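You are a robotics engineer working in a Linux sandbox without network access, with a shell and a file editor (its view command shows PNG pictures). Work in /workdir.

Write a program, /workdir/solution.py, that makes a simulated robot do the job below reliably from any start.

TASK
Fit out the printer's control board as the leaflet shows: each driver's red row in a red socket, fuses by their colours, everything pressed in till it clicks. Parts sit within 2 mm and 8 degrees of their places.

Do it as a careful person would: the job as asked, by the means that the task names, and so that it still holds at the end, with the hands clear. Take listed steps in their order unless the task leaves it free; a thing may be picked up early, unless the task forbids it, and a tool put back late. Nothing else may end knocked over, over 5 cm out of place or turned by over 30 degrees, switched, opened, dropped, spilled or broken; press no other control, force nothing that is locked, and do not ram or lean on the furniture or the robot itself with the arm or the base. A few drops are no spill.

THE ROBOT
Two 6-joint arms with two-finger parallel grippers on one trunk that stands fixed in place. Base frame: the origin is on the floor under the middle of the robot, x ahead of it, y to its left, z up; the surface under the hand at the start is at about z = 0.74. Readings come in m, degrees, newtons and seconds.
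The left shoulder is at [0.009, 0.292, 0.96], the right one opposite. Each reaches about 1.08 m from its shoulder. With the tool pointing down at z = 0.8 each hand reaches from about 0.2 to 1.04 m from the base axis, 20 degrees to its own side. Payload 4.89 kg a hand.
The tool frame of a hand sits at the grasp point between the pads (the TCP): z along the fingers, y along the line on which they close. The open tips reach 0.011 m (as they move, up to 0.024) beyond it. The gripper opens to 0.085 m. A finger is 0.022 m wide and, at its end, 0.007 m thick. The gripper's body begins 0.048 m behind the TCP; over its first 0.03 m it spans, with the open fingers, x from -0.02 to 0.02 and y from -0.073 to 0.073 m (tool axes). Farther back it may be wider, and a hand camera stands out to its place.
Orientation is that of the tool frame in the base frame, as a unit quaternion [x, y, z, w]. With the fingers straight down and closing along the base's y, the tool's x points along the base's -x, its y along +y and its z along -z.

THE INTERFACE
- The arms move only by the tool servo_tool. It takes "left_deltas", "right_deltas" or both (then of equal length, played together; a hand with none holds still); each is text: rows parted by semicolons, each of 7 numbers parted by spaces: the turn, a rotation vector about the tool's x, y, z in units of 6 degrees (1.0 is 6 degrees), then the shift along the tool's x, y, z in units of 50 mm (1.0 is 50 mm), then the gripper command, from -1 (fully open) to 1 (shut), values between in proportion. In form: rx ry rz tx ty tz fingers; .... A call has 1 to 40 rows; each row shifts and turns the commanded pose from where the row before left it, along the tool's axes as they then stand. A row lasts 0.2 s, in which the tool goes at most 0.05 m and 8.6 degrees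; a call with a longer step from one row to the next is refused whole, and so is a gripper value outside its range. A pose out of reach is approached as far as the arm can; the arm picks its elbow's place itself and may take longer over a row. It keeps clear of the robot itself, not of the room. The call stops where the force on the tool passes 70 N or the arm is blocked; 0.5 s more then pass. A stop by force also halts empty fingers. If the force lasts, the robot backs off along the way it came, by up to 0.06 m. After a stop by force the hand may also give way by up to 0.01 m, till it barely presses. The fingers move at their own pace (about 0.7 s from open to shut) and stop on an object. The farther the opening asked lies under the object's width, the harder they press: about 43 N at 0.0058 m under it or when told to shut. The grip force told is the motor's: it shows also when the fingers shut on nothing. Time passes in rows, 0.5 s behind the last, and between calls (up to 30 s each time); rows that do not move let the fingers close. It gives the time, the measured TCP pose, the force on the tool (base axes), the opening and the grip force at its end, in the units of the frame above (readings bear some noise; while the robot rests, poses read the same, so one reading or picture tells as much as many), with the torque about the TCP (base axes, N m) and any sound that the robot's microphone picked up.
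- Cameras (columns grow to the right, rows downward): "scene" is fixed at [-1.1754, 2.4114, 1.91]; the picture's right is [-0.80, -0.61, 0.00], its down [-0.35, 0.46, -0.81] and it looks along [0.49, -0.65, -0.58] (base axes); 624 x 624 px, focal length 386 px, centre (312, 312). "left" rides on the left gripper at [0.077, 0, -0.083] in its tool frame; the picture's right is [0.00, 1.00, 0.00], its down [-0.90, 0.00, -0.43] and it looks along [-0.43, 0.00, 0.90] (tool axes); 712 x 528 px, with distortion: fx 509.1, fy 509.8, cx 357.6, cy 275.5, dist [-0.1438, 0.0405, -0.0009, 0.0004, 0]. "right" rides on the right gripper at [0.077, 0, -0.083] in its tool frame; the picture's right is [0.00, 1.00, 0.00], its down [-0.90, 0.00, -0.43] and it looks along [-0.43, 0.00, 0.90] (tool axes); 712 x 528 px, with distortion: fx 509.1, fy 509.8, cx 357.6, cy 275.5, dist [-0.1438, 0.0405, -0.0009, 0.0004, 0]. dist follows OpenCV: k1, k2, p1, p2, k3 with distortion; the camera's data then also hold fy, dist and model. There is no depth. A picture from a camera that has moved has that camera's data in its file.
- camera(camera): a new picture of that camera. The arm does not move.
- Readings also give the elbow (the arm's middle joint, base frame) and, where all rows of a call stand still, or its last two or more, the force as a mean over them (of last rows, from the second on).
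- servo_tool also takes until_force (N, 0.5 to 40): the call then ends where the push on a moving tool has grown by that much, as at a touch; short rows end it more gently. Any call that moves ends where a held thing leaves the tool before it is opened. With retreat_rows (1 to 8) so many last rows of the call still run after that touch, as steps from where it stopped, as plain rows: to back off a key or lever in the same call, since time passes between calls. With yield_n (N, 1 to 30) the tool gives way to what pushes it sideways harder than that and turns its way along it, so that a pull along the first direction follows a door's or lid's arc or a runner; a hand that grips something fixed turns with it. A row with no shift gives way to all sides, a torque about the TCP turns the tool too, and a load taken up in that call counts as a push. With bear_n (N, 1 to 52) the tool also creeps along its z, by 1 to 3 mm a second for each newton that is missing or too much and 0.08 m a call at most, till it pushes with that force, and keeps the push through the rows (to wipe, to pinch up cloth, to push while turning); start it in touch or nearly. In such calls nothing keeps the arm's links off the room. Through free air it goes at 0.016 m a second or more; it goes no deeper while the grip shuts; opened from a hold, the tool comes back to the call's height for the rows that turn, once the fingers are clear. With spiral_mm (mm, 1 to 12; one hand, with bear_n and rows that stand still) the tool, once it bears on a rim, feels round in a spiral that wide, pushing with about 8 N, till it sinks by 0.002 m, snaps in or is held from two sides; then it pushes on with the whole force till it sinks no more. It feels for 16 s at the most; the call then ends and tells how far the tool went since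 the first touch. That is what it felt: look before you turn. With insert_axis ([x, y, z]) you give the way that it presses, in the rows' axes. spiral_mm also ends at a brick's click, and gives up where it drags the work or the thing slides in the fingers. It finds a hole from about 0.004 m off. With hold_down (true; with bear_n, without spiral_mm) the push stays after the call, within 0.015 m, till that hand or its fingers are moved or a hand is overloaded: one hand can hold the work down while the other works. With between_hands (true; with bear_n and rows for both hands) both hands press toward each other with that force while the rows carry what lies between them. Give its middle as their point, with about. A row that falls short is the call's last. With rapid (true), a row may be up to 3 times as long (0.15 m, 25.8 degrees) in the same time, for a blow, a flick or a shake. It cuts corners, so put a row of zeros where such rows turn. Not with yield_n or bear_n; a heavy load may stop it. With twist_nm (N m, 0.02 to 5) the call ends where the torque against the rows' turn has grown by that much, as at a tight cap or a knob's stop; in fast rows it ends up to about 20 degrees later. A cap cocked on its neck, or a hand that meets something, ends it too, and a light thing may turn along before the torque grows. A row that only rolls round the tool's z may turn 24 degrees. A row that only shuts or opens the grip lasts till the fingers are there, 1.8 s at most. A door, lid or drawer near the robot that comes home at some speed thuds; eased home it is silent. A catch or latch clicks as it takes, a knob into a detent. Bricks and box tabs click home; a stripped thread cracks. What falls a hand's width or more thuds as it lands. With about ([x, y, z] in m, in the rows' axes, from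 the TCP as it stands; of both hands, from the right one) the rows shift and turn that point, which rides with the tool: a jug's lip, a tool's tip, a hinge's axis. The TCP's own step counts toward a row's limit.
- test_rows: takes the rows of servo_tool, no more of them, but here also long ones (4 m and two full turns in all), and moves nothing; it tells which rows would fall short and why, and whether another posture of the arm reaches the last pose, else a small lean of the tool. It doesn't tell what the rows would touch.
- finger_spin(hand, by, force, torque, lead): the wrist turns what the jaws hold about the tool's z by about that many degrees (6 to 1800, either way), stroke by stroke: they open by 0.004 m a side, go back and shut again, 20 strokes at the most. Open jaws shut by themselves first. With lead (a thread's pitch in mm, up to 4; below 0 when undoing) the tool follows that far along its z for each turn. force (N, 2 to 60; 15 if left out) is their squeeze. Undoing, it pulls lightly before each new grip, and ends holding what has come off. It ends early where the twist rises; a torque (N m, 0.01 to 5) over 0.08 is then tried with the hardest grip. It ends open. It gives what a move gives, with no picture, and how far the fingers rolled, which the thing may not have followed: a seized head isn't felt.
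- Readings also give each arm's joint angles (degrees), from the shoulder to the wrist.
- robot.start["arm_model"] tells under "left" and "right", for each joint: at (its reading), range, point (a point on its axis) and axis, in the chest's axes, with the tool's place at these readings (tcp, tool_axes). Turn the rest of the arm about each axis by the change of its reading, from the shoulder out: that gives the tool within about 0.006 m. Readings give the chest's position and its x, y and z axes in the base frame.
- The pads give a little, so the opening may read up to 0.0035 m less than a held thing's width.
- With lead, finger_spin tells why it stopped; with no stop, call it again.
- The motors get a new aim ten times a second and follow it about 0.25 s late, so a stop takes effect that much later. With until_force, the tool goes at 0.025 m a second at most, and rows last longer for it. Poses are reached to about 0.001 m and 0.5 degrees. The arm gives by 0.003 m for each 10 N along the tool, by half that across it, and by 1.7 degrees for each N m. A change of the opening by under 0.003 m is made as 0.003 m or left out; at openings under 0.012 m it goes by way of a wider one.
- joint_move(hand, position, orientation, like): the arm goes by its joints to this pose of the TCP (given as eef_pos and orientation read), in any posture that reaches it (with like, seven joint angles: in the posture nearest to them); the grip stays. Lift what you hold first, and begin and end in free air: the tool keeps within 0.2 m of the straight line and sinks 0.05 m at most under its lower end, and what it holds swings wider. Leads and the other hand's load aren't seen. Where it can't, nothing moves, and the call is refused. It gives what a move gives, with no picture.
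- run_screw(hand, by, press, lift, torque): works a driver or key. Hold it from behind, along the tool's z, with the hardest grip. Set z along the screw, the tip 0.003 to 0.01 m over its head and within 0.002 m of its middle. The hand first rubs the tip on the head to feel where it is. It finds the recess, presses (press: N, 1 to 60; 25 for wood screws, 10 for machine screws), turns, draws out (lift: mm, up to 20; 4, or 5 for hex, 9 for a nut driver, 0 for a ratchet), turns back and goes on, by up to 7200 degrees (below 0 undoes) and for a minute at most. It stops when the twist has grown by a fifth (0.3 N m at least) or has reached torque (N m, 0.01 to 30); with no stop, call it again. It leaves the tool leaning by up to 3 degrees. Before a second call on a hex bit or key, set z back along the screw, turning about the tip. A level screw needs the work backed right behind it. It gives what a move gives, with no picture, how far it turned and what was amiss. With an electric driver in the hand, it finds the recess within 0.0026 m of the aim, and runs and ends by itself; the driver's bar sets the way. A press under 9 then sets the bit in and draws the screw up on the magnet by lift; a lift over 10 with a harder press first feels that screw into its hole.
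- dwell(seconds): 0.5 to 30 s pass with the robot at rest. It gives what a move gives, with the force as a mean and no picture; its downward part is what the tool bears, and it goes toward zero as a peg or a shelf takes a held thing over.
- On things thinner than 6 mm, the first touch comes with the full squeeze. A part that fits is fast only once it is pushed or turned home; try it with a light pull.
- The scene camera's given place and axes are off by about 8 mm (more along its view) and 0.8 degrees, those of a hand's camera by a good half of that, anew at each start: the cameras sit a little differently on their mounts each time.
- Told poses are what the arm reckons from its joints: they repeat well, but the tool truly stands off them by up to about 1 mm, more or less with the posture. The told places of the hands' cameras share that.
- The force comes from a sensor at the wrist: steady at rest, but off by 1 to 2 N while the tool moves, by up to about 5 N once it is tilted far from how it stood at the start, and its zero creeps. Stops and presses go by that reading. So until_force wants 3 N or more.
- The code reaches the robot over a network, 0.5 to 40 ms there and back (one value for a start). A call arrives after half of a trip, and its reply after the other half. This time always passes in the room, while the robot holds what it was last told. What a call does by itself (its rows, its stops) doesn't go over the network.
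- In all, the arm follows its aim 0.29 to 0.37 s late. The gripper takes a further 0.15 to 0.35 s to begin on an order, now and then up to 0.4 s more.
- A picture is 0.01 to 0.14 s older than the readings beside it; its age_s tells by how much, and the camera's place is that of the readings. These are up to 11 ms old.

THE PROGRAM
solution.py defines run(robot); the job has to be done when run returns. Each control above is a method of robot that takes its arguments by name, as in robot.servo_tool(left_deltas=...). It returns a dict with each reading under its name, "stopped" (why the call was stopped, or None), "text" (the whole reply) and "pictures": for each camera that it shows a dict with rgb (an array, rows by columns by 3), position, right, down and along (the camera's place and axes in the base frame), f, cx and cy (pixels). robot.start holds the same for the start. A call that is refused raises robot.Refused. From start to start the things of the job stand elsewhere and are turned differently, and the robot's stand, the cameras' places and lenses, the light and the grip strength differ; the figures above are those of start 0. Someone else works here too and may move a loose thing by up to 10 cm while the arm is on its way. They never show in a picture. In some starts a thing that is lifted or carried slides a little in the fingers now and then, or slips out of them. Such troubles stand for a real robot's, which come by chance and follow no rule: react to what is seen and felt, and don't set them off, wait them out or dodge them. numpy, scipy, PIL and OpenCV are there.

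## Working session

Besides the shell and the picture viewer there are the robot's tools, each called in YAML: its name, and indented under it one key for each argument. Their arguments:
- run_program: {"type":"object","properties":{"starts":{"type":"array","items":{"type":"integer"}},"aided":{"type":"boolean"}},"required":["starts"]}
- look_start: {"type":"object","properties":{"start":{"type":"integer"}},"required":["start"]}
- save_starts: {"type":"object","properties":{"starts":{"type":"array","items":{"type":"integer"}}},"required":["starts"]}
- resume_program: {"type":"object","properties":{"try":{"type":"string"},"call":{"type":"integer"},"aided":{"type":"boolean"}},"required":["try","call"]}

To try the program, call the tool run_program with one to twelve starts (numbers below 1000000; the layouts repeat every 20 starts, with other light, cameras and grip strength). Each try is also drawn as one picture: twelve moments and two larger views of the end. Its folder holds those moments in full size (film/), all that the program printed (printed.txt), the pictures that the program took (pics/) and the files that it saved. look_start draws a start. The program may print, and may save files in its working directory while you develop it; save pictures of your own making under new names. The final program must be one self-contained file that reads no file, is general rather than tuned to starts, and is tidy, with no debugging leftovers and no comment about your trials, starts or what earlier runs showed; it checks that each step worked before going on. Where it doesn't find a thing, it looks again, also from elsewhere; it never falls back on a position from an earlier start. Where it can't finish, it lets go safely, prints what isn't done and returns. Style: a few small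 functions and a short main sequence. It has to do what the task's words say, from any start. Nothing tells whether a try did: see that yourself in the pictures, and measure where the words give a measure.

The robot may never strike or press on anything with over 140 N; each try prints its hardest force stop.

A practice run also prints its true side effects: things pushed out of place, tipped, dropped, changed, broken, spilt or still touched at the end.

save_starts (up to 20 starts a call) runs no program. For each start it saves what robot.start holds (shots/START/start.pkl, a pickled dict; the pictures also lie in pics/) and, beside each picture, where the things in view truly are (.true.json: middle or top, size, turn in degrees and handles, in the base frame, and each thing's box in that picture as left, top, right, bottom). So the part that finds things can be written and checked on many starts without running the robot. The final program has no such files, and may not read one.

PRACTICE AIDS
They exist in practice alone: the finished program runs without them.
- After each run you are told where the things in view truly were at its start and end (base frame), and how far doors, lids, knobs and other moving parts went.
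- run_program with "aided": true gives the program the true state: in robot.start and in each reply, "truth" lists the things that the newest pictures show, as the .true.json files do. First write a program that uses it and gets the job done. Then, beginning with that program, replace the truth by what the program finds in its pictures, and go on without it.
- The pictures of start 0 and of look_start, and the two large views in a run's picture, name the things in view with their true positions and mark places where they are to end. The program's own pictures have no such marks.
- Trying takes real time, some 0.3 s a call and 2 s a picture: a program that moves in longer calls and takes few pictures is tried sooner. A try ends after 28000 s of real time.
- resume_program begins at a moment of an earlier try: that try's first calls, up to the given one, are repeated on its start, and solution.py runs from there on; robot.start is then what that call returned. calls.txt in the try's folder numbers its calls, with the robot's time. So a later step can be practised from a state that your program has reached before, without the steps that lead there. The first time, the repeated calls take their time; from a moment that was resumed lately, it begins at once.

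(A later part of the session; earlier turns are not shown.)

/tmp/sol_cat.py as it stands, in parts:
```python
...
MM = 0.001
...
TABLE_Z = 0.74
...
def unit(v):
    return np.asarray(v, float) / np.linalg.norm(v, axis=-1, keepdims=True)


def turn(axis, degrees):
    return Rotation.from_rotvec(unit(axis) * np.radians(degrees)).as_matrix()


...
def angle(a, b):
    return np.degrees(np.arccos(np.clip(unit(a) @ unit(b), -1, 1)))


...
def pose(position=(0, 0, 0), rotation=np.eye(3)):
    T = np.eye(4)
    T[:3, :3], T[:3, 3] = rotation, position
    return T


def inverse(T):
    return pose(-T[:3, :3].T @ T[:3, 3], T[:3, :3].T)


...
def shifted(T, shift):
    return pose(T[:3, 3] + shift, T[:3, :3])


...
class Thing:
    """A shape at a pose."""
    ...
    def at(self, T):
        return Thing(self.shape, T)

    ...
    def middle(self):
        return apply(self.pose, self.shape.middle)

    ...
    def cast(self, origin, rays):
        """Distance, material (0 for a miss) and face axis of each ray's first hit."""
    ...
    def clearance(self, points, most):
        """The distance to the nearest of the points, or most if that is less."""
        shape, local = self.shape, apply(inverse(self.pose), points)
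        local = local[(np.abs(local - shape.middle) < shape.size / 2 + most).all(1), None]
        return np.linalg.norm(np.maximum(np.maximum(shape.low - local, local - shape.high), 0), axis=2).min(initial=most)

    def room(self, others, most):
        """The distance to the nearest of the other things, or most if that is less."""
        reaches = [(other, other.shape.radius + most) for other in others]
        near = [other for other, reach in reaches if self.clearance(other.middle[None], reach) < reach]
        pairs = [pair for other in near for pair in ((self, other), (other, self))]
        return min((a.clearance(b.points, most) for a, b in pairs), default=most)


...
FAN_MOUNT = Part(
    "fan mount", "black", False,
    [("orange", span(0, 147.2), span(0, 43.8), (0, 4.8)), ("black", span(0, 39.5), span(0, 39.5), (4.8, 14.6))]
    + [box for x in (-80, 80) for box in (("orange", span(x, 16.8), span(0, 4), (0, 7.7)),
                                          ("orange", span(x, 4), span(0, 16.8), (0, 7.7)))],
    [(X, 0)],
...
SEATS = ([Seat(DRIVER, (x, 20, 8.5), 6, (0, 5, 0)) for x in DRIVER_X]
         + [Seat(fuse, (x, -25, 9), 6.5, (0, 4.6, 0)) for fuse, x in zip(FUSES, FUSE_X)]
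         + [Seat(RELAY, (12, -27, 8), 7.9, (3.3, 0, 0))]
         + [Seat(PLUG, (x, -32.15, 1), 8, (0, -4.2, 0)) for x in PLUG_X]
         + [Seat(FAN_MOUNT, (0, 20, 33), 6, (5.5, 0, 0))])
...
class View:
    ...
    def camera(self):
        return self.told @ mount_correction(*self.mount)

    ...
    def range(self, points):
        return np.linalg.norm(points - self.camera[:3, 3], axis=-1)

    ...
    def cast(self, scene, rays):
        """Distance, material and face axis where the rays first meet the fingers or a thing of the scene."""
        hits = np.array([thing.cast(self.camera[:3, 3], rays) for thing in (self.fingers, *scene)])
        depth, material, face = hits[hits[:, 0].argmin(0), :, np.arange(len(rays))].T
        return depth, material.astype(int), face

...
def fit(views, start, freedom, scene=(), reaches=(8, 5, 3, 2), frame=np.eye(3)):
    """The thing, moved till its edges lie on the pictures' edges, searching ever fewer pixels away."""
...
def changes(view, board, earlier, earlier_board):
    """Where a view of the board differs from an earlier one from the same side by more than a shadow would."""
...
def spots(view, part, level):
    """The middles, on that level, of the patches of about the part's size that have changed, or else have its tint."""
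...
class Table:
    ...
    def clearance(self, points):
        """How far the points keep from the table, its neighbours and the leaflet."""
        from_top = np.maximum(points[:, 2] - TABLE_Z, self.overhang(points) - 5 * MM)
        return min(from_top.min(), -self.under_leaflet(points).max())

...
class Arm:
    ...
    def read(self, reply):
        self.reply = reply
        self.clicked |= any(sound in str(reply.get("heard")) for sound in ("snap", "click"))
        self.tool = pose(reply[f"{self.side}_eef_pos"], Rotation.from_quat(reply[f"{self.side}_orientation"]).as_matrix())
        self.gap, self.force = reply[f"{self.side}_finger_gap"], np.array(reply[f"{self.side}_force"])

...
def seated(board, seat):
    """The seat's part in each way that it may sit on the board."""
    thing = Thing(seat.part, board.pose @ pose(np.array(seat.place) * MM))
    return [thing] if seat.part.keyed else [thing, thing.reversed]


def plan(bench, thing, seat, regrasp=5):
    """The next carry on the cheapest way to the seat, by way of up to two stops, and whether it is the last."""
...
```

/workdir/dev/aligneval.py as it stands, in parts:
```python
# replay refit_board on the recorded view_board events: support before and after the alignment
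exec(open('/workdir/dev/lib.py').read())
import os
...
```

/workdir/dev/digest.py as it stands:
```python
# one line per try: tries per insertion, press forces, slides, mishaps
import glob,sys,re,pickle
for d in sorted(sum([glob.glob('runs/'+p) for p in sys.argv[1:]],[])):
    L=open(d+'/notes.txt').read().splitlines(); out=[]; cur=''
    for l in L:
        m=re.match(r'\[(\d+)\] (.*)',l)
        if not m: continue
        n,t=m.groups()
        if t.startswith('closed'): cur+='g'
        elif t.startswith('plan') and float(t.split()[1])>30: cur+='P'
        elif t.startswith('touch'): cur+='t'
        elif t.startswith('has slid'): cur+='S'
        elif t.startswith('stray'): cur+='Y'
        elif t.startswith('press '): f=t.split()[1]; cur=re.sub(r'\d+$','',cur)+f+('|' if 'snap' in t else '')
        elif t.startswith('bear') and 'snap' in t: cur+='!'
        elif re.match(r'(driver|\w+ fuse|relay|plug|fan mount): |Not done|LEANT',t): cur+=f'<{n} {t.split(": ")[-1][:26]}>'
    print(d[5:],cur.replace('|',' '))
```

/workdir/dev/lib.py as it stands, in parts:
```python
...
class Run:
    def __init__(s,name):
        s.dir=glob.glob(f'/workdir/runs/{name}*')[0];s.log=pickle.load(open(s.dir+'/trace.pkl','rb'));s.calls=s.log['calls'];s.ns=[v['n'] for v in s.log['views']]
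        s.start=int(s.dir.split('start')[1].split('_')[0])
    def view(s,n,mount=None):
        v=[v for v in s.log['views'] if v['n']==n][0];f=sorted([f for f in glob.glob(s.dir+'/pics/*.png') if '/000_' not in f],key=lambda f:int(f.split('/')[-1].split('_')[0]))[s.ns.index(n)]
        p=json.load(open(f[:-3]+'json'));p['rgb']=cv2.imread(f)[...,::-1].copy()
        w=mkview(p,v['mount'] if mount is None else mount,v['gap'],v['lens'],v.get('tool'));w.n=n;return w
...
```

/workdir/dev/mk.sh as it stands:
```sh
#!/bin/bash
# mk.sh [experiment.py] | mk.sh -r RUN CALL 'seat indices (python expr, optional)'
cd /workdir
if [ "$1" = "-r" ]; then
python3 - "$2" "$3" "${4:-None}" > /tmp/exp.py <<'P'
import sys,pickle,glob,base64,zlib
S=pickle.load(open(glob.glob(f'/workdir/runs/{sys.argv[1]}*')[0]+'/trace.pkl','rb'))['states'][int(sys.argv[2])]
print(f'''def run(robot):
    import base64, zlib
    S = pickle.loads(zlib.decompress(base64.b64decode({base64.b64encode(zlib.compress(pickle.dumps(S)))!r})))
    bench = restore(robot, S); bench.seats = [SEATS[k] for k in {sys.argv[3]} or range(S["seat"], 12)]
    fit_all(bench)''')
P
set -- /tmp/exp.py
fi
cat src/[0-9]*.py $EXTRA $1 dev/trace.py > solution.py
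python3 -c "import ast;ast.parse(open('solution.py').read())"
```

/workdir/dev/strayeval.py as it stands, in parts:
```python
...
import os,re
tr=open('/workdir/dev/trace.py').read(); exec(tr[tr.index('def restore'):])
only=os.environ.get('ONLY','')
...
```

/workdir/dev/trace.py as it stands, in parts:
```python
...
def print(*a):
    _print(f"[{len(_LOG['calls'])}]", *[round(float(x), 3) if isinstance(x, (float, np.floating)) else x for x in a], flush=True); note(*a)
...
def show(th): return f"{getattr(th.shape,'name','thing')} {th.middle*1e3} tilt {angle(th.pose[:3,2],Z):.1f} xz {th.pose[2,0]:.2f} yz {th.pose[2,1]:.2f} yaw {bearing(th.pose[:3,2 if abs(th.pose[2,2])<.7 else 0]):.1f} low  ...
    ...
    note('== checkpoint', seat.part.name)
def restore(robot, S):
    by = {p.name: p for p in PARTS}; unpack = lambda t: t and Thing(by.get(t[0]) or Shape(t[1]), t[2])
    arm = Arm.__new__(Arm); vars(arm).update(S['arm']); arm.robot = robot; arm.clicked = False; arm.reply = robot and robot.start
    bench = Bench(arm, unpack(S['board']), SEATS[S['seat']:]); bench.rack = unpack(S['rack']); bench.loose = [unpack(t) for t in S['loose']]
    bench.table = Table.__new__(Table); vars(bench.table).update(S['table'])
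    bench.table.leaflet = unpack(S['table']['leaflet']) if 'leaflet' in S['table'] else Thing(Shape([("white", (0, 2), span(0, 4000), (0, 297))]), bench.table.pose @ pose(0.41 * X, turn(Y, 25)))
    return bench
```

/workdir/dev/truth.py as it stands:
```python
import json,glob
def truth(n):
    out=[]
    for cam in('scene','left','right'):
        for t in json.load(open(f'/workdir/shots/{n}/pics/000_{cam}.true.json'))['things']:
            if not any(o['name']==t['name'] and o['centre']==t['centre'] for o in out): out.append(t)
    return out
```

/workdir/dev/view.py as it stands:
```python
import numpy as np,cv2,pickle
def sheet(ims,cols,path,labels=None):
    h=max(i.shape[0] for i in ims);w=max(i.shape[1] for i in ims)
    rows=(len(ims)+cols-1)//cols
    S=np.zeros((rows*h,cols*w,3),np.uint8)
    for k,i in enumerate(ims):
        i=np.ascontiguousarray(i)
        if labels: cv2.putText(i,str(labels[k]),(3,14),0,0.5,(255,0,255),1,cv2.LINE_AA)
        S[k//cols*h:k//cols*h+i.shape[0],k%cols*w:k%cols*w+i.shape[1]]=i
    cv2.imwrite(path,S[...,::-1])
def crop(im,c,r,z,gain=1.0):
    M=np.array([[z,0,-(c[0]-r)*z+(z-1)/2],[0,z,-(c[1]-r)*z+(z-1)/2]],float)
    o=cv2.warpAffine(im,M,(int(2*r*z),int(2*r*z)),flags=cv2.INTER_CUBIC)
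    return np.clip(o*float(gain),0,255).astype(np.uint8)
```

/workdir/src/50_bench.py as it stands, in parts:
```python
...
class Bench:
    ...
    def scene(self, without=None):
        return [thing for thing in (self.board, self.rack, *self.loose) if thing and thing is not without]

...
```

resume_program:
  try: "040_start46"
  call: 395
  aided: true

```text
start 46: the program ran to its end; ended at 1158 s after 93 calls; force stops 0; side effects: none; picture: runs/041_start46/film.png
truly, at the start (base frame, m): control unit middle [0.832, -0.16, 0.786], turned -90.0 degrees; stepper driver middle [0.648, -0.14, 0.747], turned -143.0 degrees; stepper driver middle [0.805, 0.025, 0.747], turned -84.0 degrees; stepper driver middle [0.927, -0.045, 0.747], turned 88.0 degrees; stepper driver middle [0.712, -0.01, 0.747], turned 135.0 degrees; stepper driver middle [0.875, 0.028, 0.747], turned -85.0 degrees; red fuse middle [0.867, -0.287, 0.744], turned 133.0 degrees; blue fuse middle [0.787, -0.413, 0.742], turned -33.0 degrees; yellow fuse middle [0.784, -0.332, 0.745], turned 46.0 degrees; relay middle [0.953, -0.359, 0.748], turned -31.0 degrees; terminal plug middle [0.639, -0.288, 0.746], turned -64.0 degrees; terminal plug middle [0.651, -0.21, 0.746], turned 86.0 degrees; fan mount middle [0.716, -0.167, 0.747], turned 91.0 degrees; fuse rack middle [0.802, -0.32, 0.745], turned -90.0 degrees; red tape gun middle [0.816, 0.209, 0.769], turned 10.0 degrees
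truly, at the end (base frame, m): control unit middle [0.832, -0.16, 0.786], turned -90.0 degrees; stepper driver middle [0.852, -0.104, 0.807], turned -90.0 degrees; stepper driver middle [0.852, -0.16, 0.807], turned -90.0 degrees; stepper driver middle [0.852, -0.216, 0.807], turned -90.0 degrees; stepper driver middle [0.852, -0.132, 0.807], turned -90.0 degrees; stepper driver middle [0.852, -0.188, 0.807], turned -90.0 degrees; red fuse middle [0.807, -0.086, 0.805], turned 90.0 degrees; yellow fuse middle [0.784, -0.332, 0.745], turned 45.0 degrees; relay middle [0.953, -0.359, 0.748], turned -31.0 degrees; terminal plug middle [0.651, -0.21, 0.746], turned 86.0 degrees; fan mount middle [0.716, -0.167, 0.747], turned 91.0 degrees; fuse rack middle [0.802, -0.32, 0.745], turned -90.0 degrees; red tape gun middle [0.816, 0.209, 0.769], turned 10.0 degrees; control board leaflet middle [1.135, -0.136, 0.873], turned -98.0 degrees; shipping carton left bottom flap middle [0.7, 0.625, 0.748], turned to 0.0 degrees (shut 90.0, open 0.0)
truly, parts that move: shipping carton left bottom flap turns from 90 (shut) to 0 (open) degrees: 0 at the start, 0 to 0 on the way, 0 at the end; shipping carton right bottom flap turns from 90 (shut) to 0 (open) degrees: -0 at the start, -0 to -0 on the way, -0 at the end; shipping carton right wall turns from 90 (shut) to 0 (open) degrees: 2 at the start, 2 to 2 on the way, 2 at the end
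[93] cpu 23.131
```

```bash
cd /workdir && cut -c1-180 runs/041_start46/notes.txt | head -24; awk -F'[][]' '$2>=770 && $2<=790' runs/040_start41/notes.txt | cut -c1-180;  awk -F'[][]' '$2>=325 && $2<=335' runs/040_start50/notes.txt | cut -c1-180; python3 dev/digest.py '040*' | cut -c1-250 | head -40
```

```text
[0] == checkpoint red fuse
[9] refit [ 0.02  0.02 -0.14] 0.587
[9] aligned 0.6
[15] raw 0.995 red fuse [ 867.67 -285.97  743.56] tilt 88.0 xz -1.00 yz -0.00 yaw -32.2 low 1.1
[15] inspect 0.995 red fuse [ 867.67 -285.97  742.51] tilt 88.0 xz -1.00 yz -0.00 yaw -32.2 low 0.0 [-0.32 -1.79  0.08]
[15] plan 36.002 25.109 0.0 0.0 red fuse [663.91 -16.17 743.51] tilt 88.0 xz -1.00 yz -0.00 yaw -32.0 low 1.0
[18] lower [0.33 0.07 1.93] [-1.7  0.3  3.3] None
[20] closed 13.2 25.109 [-1.1 -0.1  9.6] [0.73 0.27 2.03] 53.7
[21] load [0.  0.  0.8]
[24] lower [-0.8  0.6  2.1] [-0.1  0.4  1.2] stopped in row 11 (right hand): the force on the tool changed by as much as was 
[27] == checkpoint red fuse
[33] raw 1.182 red fuse [664.29 -16.76 742.62] tilt 87.9 xz -1.00 yz 0.00 yaw 0.8 low 0.1
[33] inspect 1.182 red fuse [664.29 -16.76 742.51] tilt 87.9 xz -1.00 yz 0.00 yaw 0.8 low 0.0 [ 0.37 -0.6  -1.  ]
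[33] plan 11.648 19.0 0.068 0.0 red fuse [663.91 -16.17 742.5 ] tilt 88.0 xz -1.00 yz 0.00 yaw -179.8 low 0.0
[35] lower [-0.45  1.3   2.03] [-1.  -0.2  1.4] stopped in row 29 (right hand): the force on the tool changed by as much as was 
[37] closed 19.2 19.0 [-0.7 -0.4  1.7] [-0.45  1.3  -1.07] 53.7
[38] load [0.6 0.3 0.7]
[41] lower [-0.55  1.2   3.12] [-0.7  0.2  1.5] stopped in row 12 (right hand): the force on the tool changed by as much as was 
[44] == checkpoint red fuse
[50] raw 1.218 red fuse [663.91 -14.59 743.08] tilt 88.0 xz -1.00 yz 0.00 yaw -178.2 low 0.6
[50] inspect 1.218 red fuse [663.91 -14.59 742.51] tilt 88.0 xz -1.00 yz 0.00 yaw -178.2 low 0.0 [0.   1.58 0.01]
[50] plan 5.161 19.0 76.002 12.0 red fuse [807.46 -84.88 805.8 ] tilt 0.1 xz -0.00 yz 0.00 yaw -89.8 low 56.2
[52] lower [-1.15  0.94  2.94] [-0.7 -1.  -2.9] stopped in row 30 (right hand): the force on the tool changed by as much as was 
[54] closed 18.7 19.0 [-0.9 -1.  -3.5] [-1.15  0.84 -0.46] 53.4
[773] inspect 0 None None
[779] inspect 0 None None
[785] inspect 0 None None
[785] fan mount: it is not to be seen
[789] board [ 903.66 -173.58  785.99] 96.573 [    0.59 13997.89     0.3   2383.53]
[332] refit [ 0.34  0.26 -0.09] 0.603
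[332] aligned 0.607
[332] confirm 0.935 [-0.01 -0.    0.32]
[332] == checkpoint driver
[332] driver: it is not to be seen
040_start41 gt24 gt24 gggt32 Pgggt32 Pgggt16 ggt16 ggt32 ggt24 ggt32 ggt24 ggSt24 <785 it is not to be seen>gt32 
040_start43 ggt24 ggt24 ggt32 gt32 gggt24 ggt24 ggt32 ggt24 ggt32 ggt24 ggt16 gt40 
040_start44 ggt24 ggt24 gg<206 it is not in the fingers>gt16 gggt32 gt16 Pg<427 it is not in the fingers>Pgggt24 ggt16 ggt24 ggt32 ggt24 ggt24 gt24 
040_start45 ggt32 ggt16 ggt24 ggt32 g<317 it is not in the fingers>ggt16 ggt24 ggt24 ggt24 ggt32 ggt24 ggt24 gt24 
040_start46 ggt32 ggt32 ggt24 ggt16 Pgggt24 Pg<406 it is not in the fingers>YPg<450 it is not in the fingers>YPg<494 it is not in the fingers>Yg<541 it does not come free>YYYg<582 it is not in the fingers>YYYg<626 it is not in the fingers>YYYg<667 it
040_start48 gg<79 it is not in the fingers>gggt24 gt24 ggt16 ggt32 Pgggt24 ggt32 ggt32 gg<620 it is not in the fingers>YPg<669 it is not in the fingers>YPgggtt24 gt24 ggt24 ggt24 gt32 
040_start50 ggt32 ggt24 gggt24 gggt24 <332 it is not to be seen>gt24 ggt24 ggt24 ggt24 ggt32 ggt24 ggt24 gt24 
040_start51 ggt24 ggt24 ggt32 gggt32 ggt24 ggt32 ggt32 ggt24 ggt24 ggt24 ggt32 gt32 
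```

```bash
cd /workdir && cat > dev/spoteval.py <<'E'
# which spots pass the on-the-board test, with the nearest true part of that kind
exec(open('/workdir/dev/lib.py').read())
import os
for d in sorted(sum([glob.glob('/workdir/runs/'+p) for p in sys.argv[1:]],[])):
    R=Run(os.path.basename(d)); out=[]
    for n,tag,things,more in R.log['notes']:
        if tag!='strays': continue
        s=max(k for k in R.log['states'] if k<n); seat=SEATS[R.log['states'][s]['seat']]; part=seat.part
        board=R.things('strays',n)[0]; eb=R.things('watch',n)[0]
        v,e=R.view(more['ns'][0]),R.view(more['earlier'][0])
        for w,b in ((v,board),(e,eb)):
            seen=fit([w],b,(0.1,0.1,0.3,1.5,1.5,0.7),reaches=(5,3,2)); w.told=b.pose@inverse(seen.pose)@w.told
        v.changed=changes(v,board,e,eb); eye=v.camera[:3,3]
        T=[np.array(x['centre']) for m in more['ns'] for x in R.calls[m-1][2].get('truth',[]) if part.name in x['name'] and x['centre'][2]>0.79]
        T=[c for c in T if not any(np.linalg.norm(c-seated(board,q)[0].middle)<0.004 for q in SEATS[:SEATS.index(seat)])]
        for spot in spots(v,part,board.pose[2,3]+0.012):
            old=board.clearance(spot[None]-0.02*Z,1)<part.radius/2; new=part is FAN_MOUNT and old or board.cast(eye,unit([spot-eye]))[1].any()
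            real=any(np.hypot(*(c-spot)[:2])<0.012 for c in T)
            if old or new or real: out.append(f"{n}:{'R' if real else 'f'}{int(old)}{int(new)}")
    print(d[-11:],*out,flush=True)
E
(python3 dev/spoteval.py '034*' '035*' > /tmp/a1.txt 2>&1 &) ; timeout 550 python3 dev/spoteval.py '040*' '039*' '031*' > /tmp/a2.txt 2>&1; cat /tmp/a1.txt /tmp/a2.txt; python3 - <<'E'
exec(open('/workdir/dev/lib.py').read())
tr=open('/workdir/dev/trace.py').read(); exec(tr[tr.index('def restore'):])
R=Run('040_start46'); b=restore(None,R.log['states'][445]); b.loose=[t for t in b.loose if t.middle[2]<0.78]
th=[t for t in b.loose if t.shape.name=='red fuse'][0]
c,last=plan(b,th,SEATS[5]); print(show(th),c.cost,c.width,angle((th.pose@c.grip)[:3,2],-Z),last)
E
```

```text
034_start12 209:R11 501:R11 989:R11 1155:R11 1263:R11 1413:R11 1547:R11 1665:f11 1665:R11
034_start13 159:R11 444:R11 627:R11 776:R11 882:R11 1036:R11 1088:R11
035_start13 154:R11 421:R11 611:R11 763:R11 868:R11 1023:R11 1149:R11
035_start15 135:R11 382:R11 382:f10 454:f10 622:R11 622:R11 793:R11 956:R11 1117:R11 1266:R11 1409:R11
031_start10
031_start17 346:f10 823:R11 895:R11
031_start18
031_start19
031_start26
/031_start3
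039_start20
039_start22
039_start27
039_start29
039_start36 906:R11 956:R11 1006:R11 1080:R11 1154:R11 1223:R11
039_start38
040_start41
040_start43
040_start44
040_start45
040_start46 445:f10 489:f10 532:f10 578:f10 578:f11 578:f11 622:f10 622:f11 622:f11 663:f10 663:f11 663:f11 704:f10 704:f11 704:f11 748:f10 748:f11 748:f11
040_start48 659:f10 708:f10
040_start50
040_start51
red fuse [ 859.43 -284.98  742.51] tilt 87.5 xz -1.00 yz -0.00 yaw 3.7 low -0.0 28.21856184829407 0.019100000000000002 2.520875286220298 False
```

```bash
cd /workdir && awk -F'[][]' '$2>=605 && $2<=790' runs/040_start48/notes.txt | grep -v "\] part [0-9.]* [a-xz]\|hint \|rack \|leaflet\|refit\|aligned\|\] board \|steer\|press \|load" | cut -c1-190 | head -50; python3 - <<'E'
exec(open('/workdir/dev/lib.py').read())
R=Run('040_start48'); last=None
for i in range(600,790):
    for x in R.calls[i-1][2].get('truth',[]):
        if x['name']=='yellow fuse' and (last is None or np.linalg.norm(np.array(x['centre'])-last)>0.004): print(i,x['centre'],x['yaw'],x['tilt'],end=' | '); last=np.array(x['centre'])
E
```

```text
[607] == checkpoint yellow fuse
[613] raw 1.003 yellow fuse [ 664.05 -240.04  743.59] tilt 88.1 xz -1.00 yz -0.00 yaw 178.8 low 1.1
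[613] inspect 1.003 yellow fuse [ 664.05 -240.04  742.51] tilt 88.1 xz -1.00 yz -0.00 yaw 178.8 low 0.0 [-1.85  1.27  0.  ]
[613] plan 5.165 19.0 76.058 12.0 yellow fuse [ 821.06 -137.47  805.33] tilt 0.1 xz -0.00 yz -0.00 yaw 89.8 low 55.8
[615] lower [-0.67  0.23  1.77] [ 2.7 -2.7  5.5] stopped in row 30 (right hand): the force on the tool changed by as much as was 
[617] closed 19.2 19.0 [ 1.9 -2.2  5.6] [-0.67  0.23 -1.43] 37.9
[620] yellow fuse: it is not in the fingers
[648] part 1.212 yellow fuse [ 775.9  -133.68  742.32] tilt 87.3 xz -1.00 yz 0.00 yaw 148.3 low -0.3
[659] stray [ 790.09 -139.01  805.48] 0 None
[659] == checkpoint yellow fuse
[665] raw 0.963 yellow fuse [ 775.08 -133.25  744.28] tilt 88.1 xz -1.00 yz -0.00 yaw 148.9 low 1.8
[665] inspect 0.963 yellow fuse [ 775.08 -133.25  742.51] tilt 88.1 xz -1.00 yz -0.00 yaw 148.9 low 0.0 [-0.81  0.43  0.19]
[665] plan 35.533 22.634 20.0 20.0 yellow fuse [ 666.22 -227.9   743.51] tilt 88.1 xz -1.00 yz -0.00 yaw 148.7 low 1.0
[667] lower [ 0.81 -0.38  2.35] [-0.8 -0.7  2.6] None
[669] closed 0.0 22.634 [-1.2 -1.1  5.2] [0.81 0.42 2.45] 27.9
[669] yellow fuse: it is not in the fingers
[697] part 1.225 yellow fuse [ 782.62 -132.78  742.35] tilt 87.7 xz -1.00 yz -0.01 yaw 132.6 low -0.3
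[708] stray [ 793.64 -137.23  804.94] 0 None
[708] == checkpoint yellow fuse
[714] raw 0.939 yellow fuse [ 782.24 -131.47  744.85] tilt 88.1 xz -1.00 yz 0.00 yaw 132.0 low 2.4
[714] inspect 0.939 yellow fuse [ 782.24 -131.47  742.5 ] tilt 88.1 xz -1.00 yz 0.00 yaw 132.0 low 0.0 [-0.38  1.31  0.15]
[714] plan 43.082 25.42 0.0 0.0 yellow fuse [ 664.6  -235.66  743.5 ] tilt 88.1 xz -1.00 yz 0.00 yaw 132.3 low 1.0
[716] lower [-0.04  0.11  1.56] [-1.4 -0.9  2.9] None
[718] closed 24.8 25.42 [-1.2  0.4  5.5] [-0.74  0.31 -1.44] 37.6
[722] lower [0.44 0.24 2.2 ] [-2.2  0.1  1.1] stopped in row 11 (right hand): the force on the tool changed by as much as was 
[725] == checkpoint yellow fuse
[731] raw 0.973 yellow fuse [ 664.67 -235.52  741.62] tilt 88.1 xz -1.00 yz -0.00 yaw 133.5 low -0.9
[731] inspect 0.973 yellow fuse [ 664.67 -235.52  742.5 ] tilt 88.1 xz -1.00 yz -0.00 yaw 133.5 low 0.0 [ 0.07  0.15 -1.  ]
[731] plan 11.648 19.0 0.064 0.0 yellow fuse [ 664.6  -235.66  742.5 ] tilt 88.0 xz -1.00 yz 0.00 yaw -179.7 low 0.0
[733] lower [ 0.56 -0.43  1.55] [-1.3 -0.8  0.6] stopped in row 29 (right hand): the force on the tool changed by as much as was 
[735] closed 19.2 19.0 [-1.5 -1.3  1.4] [ 0.46 -0.43 -1.55] 38.0
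[739] lower [-0.03 -0.37  3.29] [-1.7 -0.4  1.4] stopped in row 12 (right hand): the force on the tool changed by as much as was 
[742] == checkpoint yellow fuse
[748] raw 1.109 yellow fuse [ 664.34 -235.7   743.14] tilt 88.0 xz -1.00 yz -0.00 yaw -178.8 low 0.6
[748] inspect 1.109 yellow fuse [ 664.34 -235.7   742.51] tilt 88.0 xz -1.00 yz -0.00 yaw -178.8 low 0.0 [-0.25 -0.03  0.  ]
[748] plan 5.117 19.0 78.937 9.0 yellow fuse [ 823.59 -137.62  804.93] tilt 0.1 xz -0.00 yz -0.00 yaw 89.1 low 55.4
[750] lower [ 0.05 -0.12  1.86] [ 1.5 -2.   8.4] None
[752] closed 18.8 19.0 [ 0.5 -4.7 10.7] [ 0.14 -1.42 -1.54] 38.2
[757] sight held [0.51 0.1  0.37] [-0.09 -0.06  0.06] 0.605 board [-0.56  0.66  0.96] 793.9 -0.13 0.613
[758] lower [0.05 0.16 0.17] [-1.9 -0.5  0.2] None
[760] sight held [0.01 0.02 0.03] [-0.1  -0.07  0.08] 0.618 board [0.27 0.18 0.  ] 793.9 0.066 0.615
[762] lower [-0.1  0.2  8.4] [-1.9 -0.1  1.6] stopped in row 7 (right hand): the force on the tool changed by as much as was a
[762] rim [-0.19  4.56 -0.08] [-0.    0.11 -0.19] [-1.9 -0.1  1.6] 18.8 None [([0.828, -0.138, 0.811], 89.0, 1)]
[765] sight held [-0.02 -0.01  0.01] [-0.09 -0.07  0.07] 0.613 board [-0.36 -0.02 -0.1 ] 793.8 -0.001 0.606
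[767] lower [ 0.1 -0.3  9.7] [-2.6 -0.3  0.7] stopped in row 4 (right hand): the force on the tool changed by as much as was a
[767] touch [0.37 0.06 1.18] [0.06 0.16 0.23] [-2.6 -0.3  0.7] 18.8 None [([0.823, -0.138, 0.812], 90.0, 1)]
[770] sight held [-0.05 -0.03 -0.04] [-0.07 -0.    0.08] 0.637 board [ 0.32 -0.07  0.02] 793.8 0.004 0.609
[772] lower [-0.4  0.2  7.4] [-1.6  0.2  1.8] stopped in row 8 (right hand): the force on the tool changed by as much as was a
[772] rim [-0.19  4.2  -1.11] [-0.01  0.12  0.13] [-1.6  0.2  1.8] 18.8 None [([0.828, -0.137, 0.811], 90.0, 1)]
[775] sight held [-0.   -0.02 -0.01] [-0.06 -0.01  0.07] 0.647 board [-0.21 -0.29  0.14] 794.0 -0.021 0.614
600 [0.9, -0.336, 0.745] -81.0 101 | 601 [0.9, -0.336, 0.749] -81.0 101 | 602 [0.9, -0.336, 0.762] -81.0 101 | 603 [0.666, -0.241, 0.755] 171.0 101 | 604 [0.666, -0.241, 0.745] 171.0 101 | 619 [0.666, -0.24, 0.753] 3.0 88 | 620 [0.776, -0.134, 0.742] 149.0 88 | 668 [0.782, -0.132, 0.743] 109.0 90 | 720 [0.782, -0.133, 0.805] 135.0 88 | 721 [0.665, -0.236, 0.752] 127.0 88 | 722 [0.665, -0.236, 0.743] 128.0 88 | 736 [0.665, -0.236, 0.748] 131.0 88 | 737 [0.665, -0.236, 0.753] 131.0 88 | 739 [0.665, -0.236, 0.743] -179.0 88 | 754 [0.666, -0.236, 0.754] -177.0 88 | 755 [0.824, -0.138, 0.821] 90.0 1 | 761 [0.828, -0.138, 0.816] 89.0 1 | 762 [0.828, -0.138, 0.811] 89.0 1 | 763 [0.823, -0.138, 0.82] 89.0 1 | 766 [0.823, -0.138, 0.815] 90.0 1 | 768 [0.822, -0.137, 0.821] 90.0 1 | 771 [0.828, -0.137, 0.816] 90.0 1 | 772 [0.828, -0.137, 0.811] 90.0 1 | 773 [0.824, -0.137, 0.821] 90.0 1 | 776 [0.823, -0.138, 0.816] 90.0 1 | 777 [0.823, -0.138, 0.811] 90.0 1 | 780 [0.823, -0.138, 0.805] 90.0 1 | 
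```

```bash
cd /workdir && cat > dev/walltest.py <<'E'
exec(open('/workdir/dev/lib.py').read())
tr=open('/workdir/dev/trace.py').read(); exec(tr[tr.index('def restore'):])
rng=np.random.default_rng(int(sys.argv[1])); t0=time.time()
runs=[Run(n) for n in ('040_start41','040_start44','040_start48','040_start50','040_start45')]
while time.time()-t0<480:
    R=runs[rng.integers(len(runs))]; k=rng.choice([0,2,4,5,6,7,8,9]); S=[s for s in R.log['states'].values() if s['seat']==k][0]
    b=restore(None,S); part=SEATS[k].part; b.loose.remove([t for t in b.loose if t.shape is part][0]) if any(t.shape is part for t in b.loose) else 0
    ahead=b.table.pose[:3,0]; gap=rng.uniform(0.3,14)*MM
    th=Thing(part,pose(np.r_[b.board.middle[:2],TABLE_Z]+b.table.pose[:3,1]*rng.uniform(-.05,.05),turn(Z,rng.uniform(0,360)))@part.rests[rng.integers(min(2,len(part.rests)))])
    while th.room([b.board],0.02)<gap or b.board.clearance(th.middle[None],1)==0: th=th.at(shifted(th.pose,-ahead*MM*.5))
    if th.room(b.scene(),0.002)<0.0002: continue
    b.loose.append(th)
    try: c,last=plan(b,th,SEATS[k]); r=f'cost {c.cost:.0f} w {c.width*1e3:.1f} tilt {angle((th.pose@c.grip)[:3,2],-Z):.0f}'
    except Trouble as e: r='NONE'
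    print(part.name[-6:],f'gap {gap*1e3:.0f}',r,flush=True)
E
(python3 dev/walltest.py 1 > /tmp/w1.txt 2>&1 &); python3 dev/walltest.py 2 > /tmp/w2.txt 2>&1; sleep 20; cat /tmp/w1.txt /tmp/w2.txt | sort -k1,1 -k3,3n | tr '\n' ';' | sed 's/cost //g;s/gap //g;s/tilt //g'
```

```text
d fuse 11 38 w 13.5 0;d fuse 12 11 w 5.5 3;d fuse 12 11 w 5.5 6;d fuse 12 26 w 19.0 60;d fuse 14 11 w 5.5 9;d fuse 14 30 w 5.5 0;d fuse 3 34 w 13.6 0;d fuse 4 35 w 21.5 0;d fuse 6 12 w 19.0 0;d fuse 9 22 w 19.0 57;driver 1 21 w 14.0 12;driver 1 41 w 20.6 20;driver 3 11 w 20.3 24;driver 3 21 w 14.0 12;driver 3 35 w 28.0 0;driver 3 36 w 22.4 20;driver 4 11 w 20.3 24;driver 4 24 w 20.3 54;driver 4 26 w 23.0 12;driver 4 34 w 29.5 0;driver 5 30 w 23.0 64;driver 5 37 w 20.3 40;driver 6 11 w 20.3 24;driver 6 13 w 20.3 24;driver 6 31 w 23.0 58;driver 7 11 w 20.3 24;driver 7 23 w 23.0 12;driver 7 23 w 23.0 13;driver 7 30 w 23.0 58;driver 8 18 w 20.3 15;driver 9 23 w 23.0 12;driver 9 23 w 23.0 12;driver 9 24 w 20.3 54;driver 10 13 w 20.3 24;driver 10 20 w 20.3 24;driver 10 35 w 22.4 20;driver 11 21 w 20.3 39;driver 11 23 w 23.0 12;driver 11 36 w 23.0 12;driver 13 17 w 20.3 0;driver 13 17 w 20.3 0;driver 13 23 w 23.0 12;driver 13 32 w 20.3 33;driver 14 11 w 20.3 24;driver 14 23 w 23.0 12;driver 14 25 w 20.3 33;e fuse 0 36 w 20.8 0;e fuse 10 15 w 5.5 42;e fuse 10 32 w 18.6 0;e fuse 10 33 w 19.2 0;e fuse 11 11 w 5.5 3;e fuse 11 13 w 19.0 0;e fuse 11 16 w 19.1 2;e fuse 11 34 w 19.3 20;e fuse 12 35 w 5.5 20;e fuse 13 22 w 19.0 57;e fuse 2 36 w 22.5 20;e fuse 3 36 w 24.4 0;e fuse 7 33 w 5.5 20;e fuse 7 36 w 25.4 0;e fuse 7 39 w 5.5 20;e fuse 8 13 w 19.0 0;e fuse 9 33 w 18.6 20;plug 2 37 w 23.9 0;plug 4 26 w 22.0 63;plug 5 24 w 22.0 15;plug 6 23 w 22.0 15;plug 6 24 w 22.0 18;plug 7 27 w 20.4 15;plug 9 21 w 22.0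 60;plug 9 9 w 20.4 63;plug 10 19 w 22.0 60;plug 12 19 w 22.0 0;plug 13 24 w 20.4 57;plug 14 16 w 20.4 12;plug 14 17 w 20.4 21;relay 2 32 w 34.3 0;relay 3 17 w 32.0 36;relay 3 36 w 34.3 0;relay 8 10 w 15.6 0;relay 8 10 w 15.6 24;relay 8 27 w 32.0 57;relay 8 9 w 22.0 0;relay 9 16 w 32.0 15;relay 12 13 w 22.0 57;relay 13 26 w 32.0 3;relay 14 10 w 15.6 0;relay 14 40 w 22.0 20;w fuse 10 40 w 19.6 20;w fuse 12 13 w 5.5 39;w fuse 12 16 w 19.1 2;w fuse 13 12 w 5.5 33;w fuse 13 36 w 24.7 0;w fuse 2 37 w 23.2 0;w fuse 3 12 w 5.5 9;w fuse 3 37 w 13.6 20;w fuse 3 38 w 12.6 0;w fuse 5 35 w 4.8 20;w fuse 6 35 w 20.1 0;w fuse 8 31 w 19.3 0;w fuse 9 42 w 25.4 0;
```

```bash
cd /workdir && cp -r src bak/src_042 && dev/mk.sh
```

```text
(no output)
```

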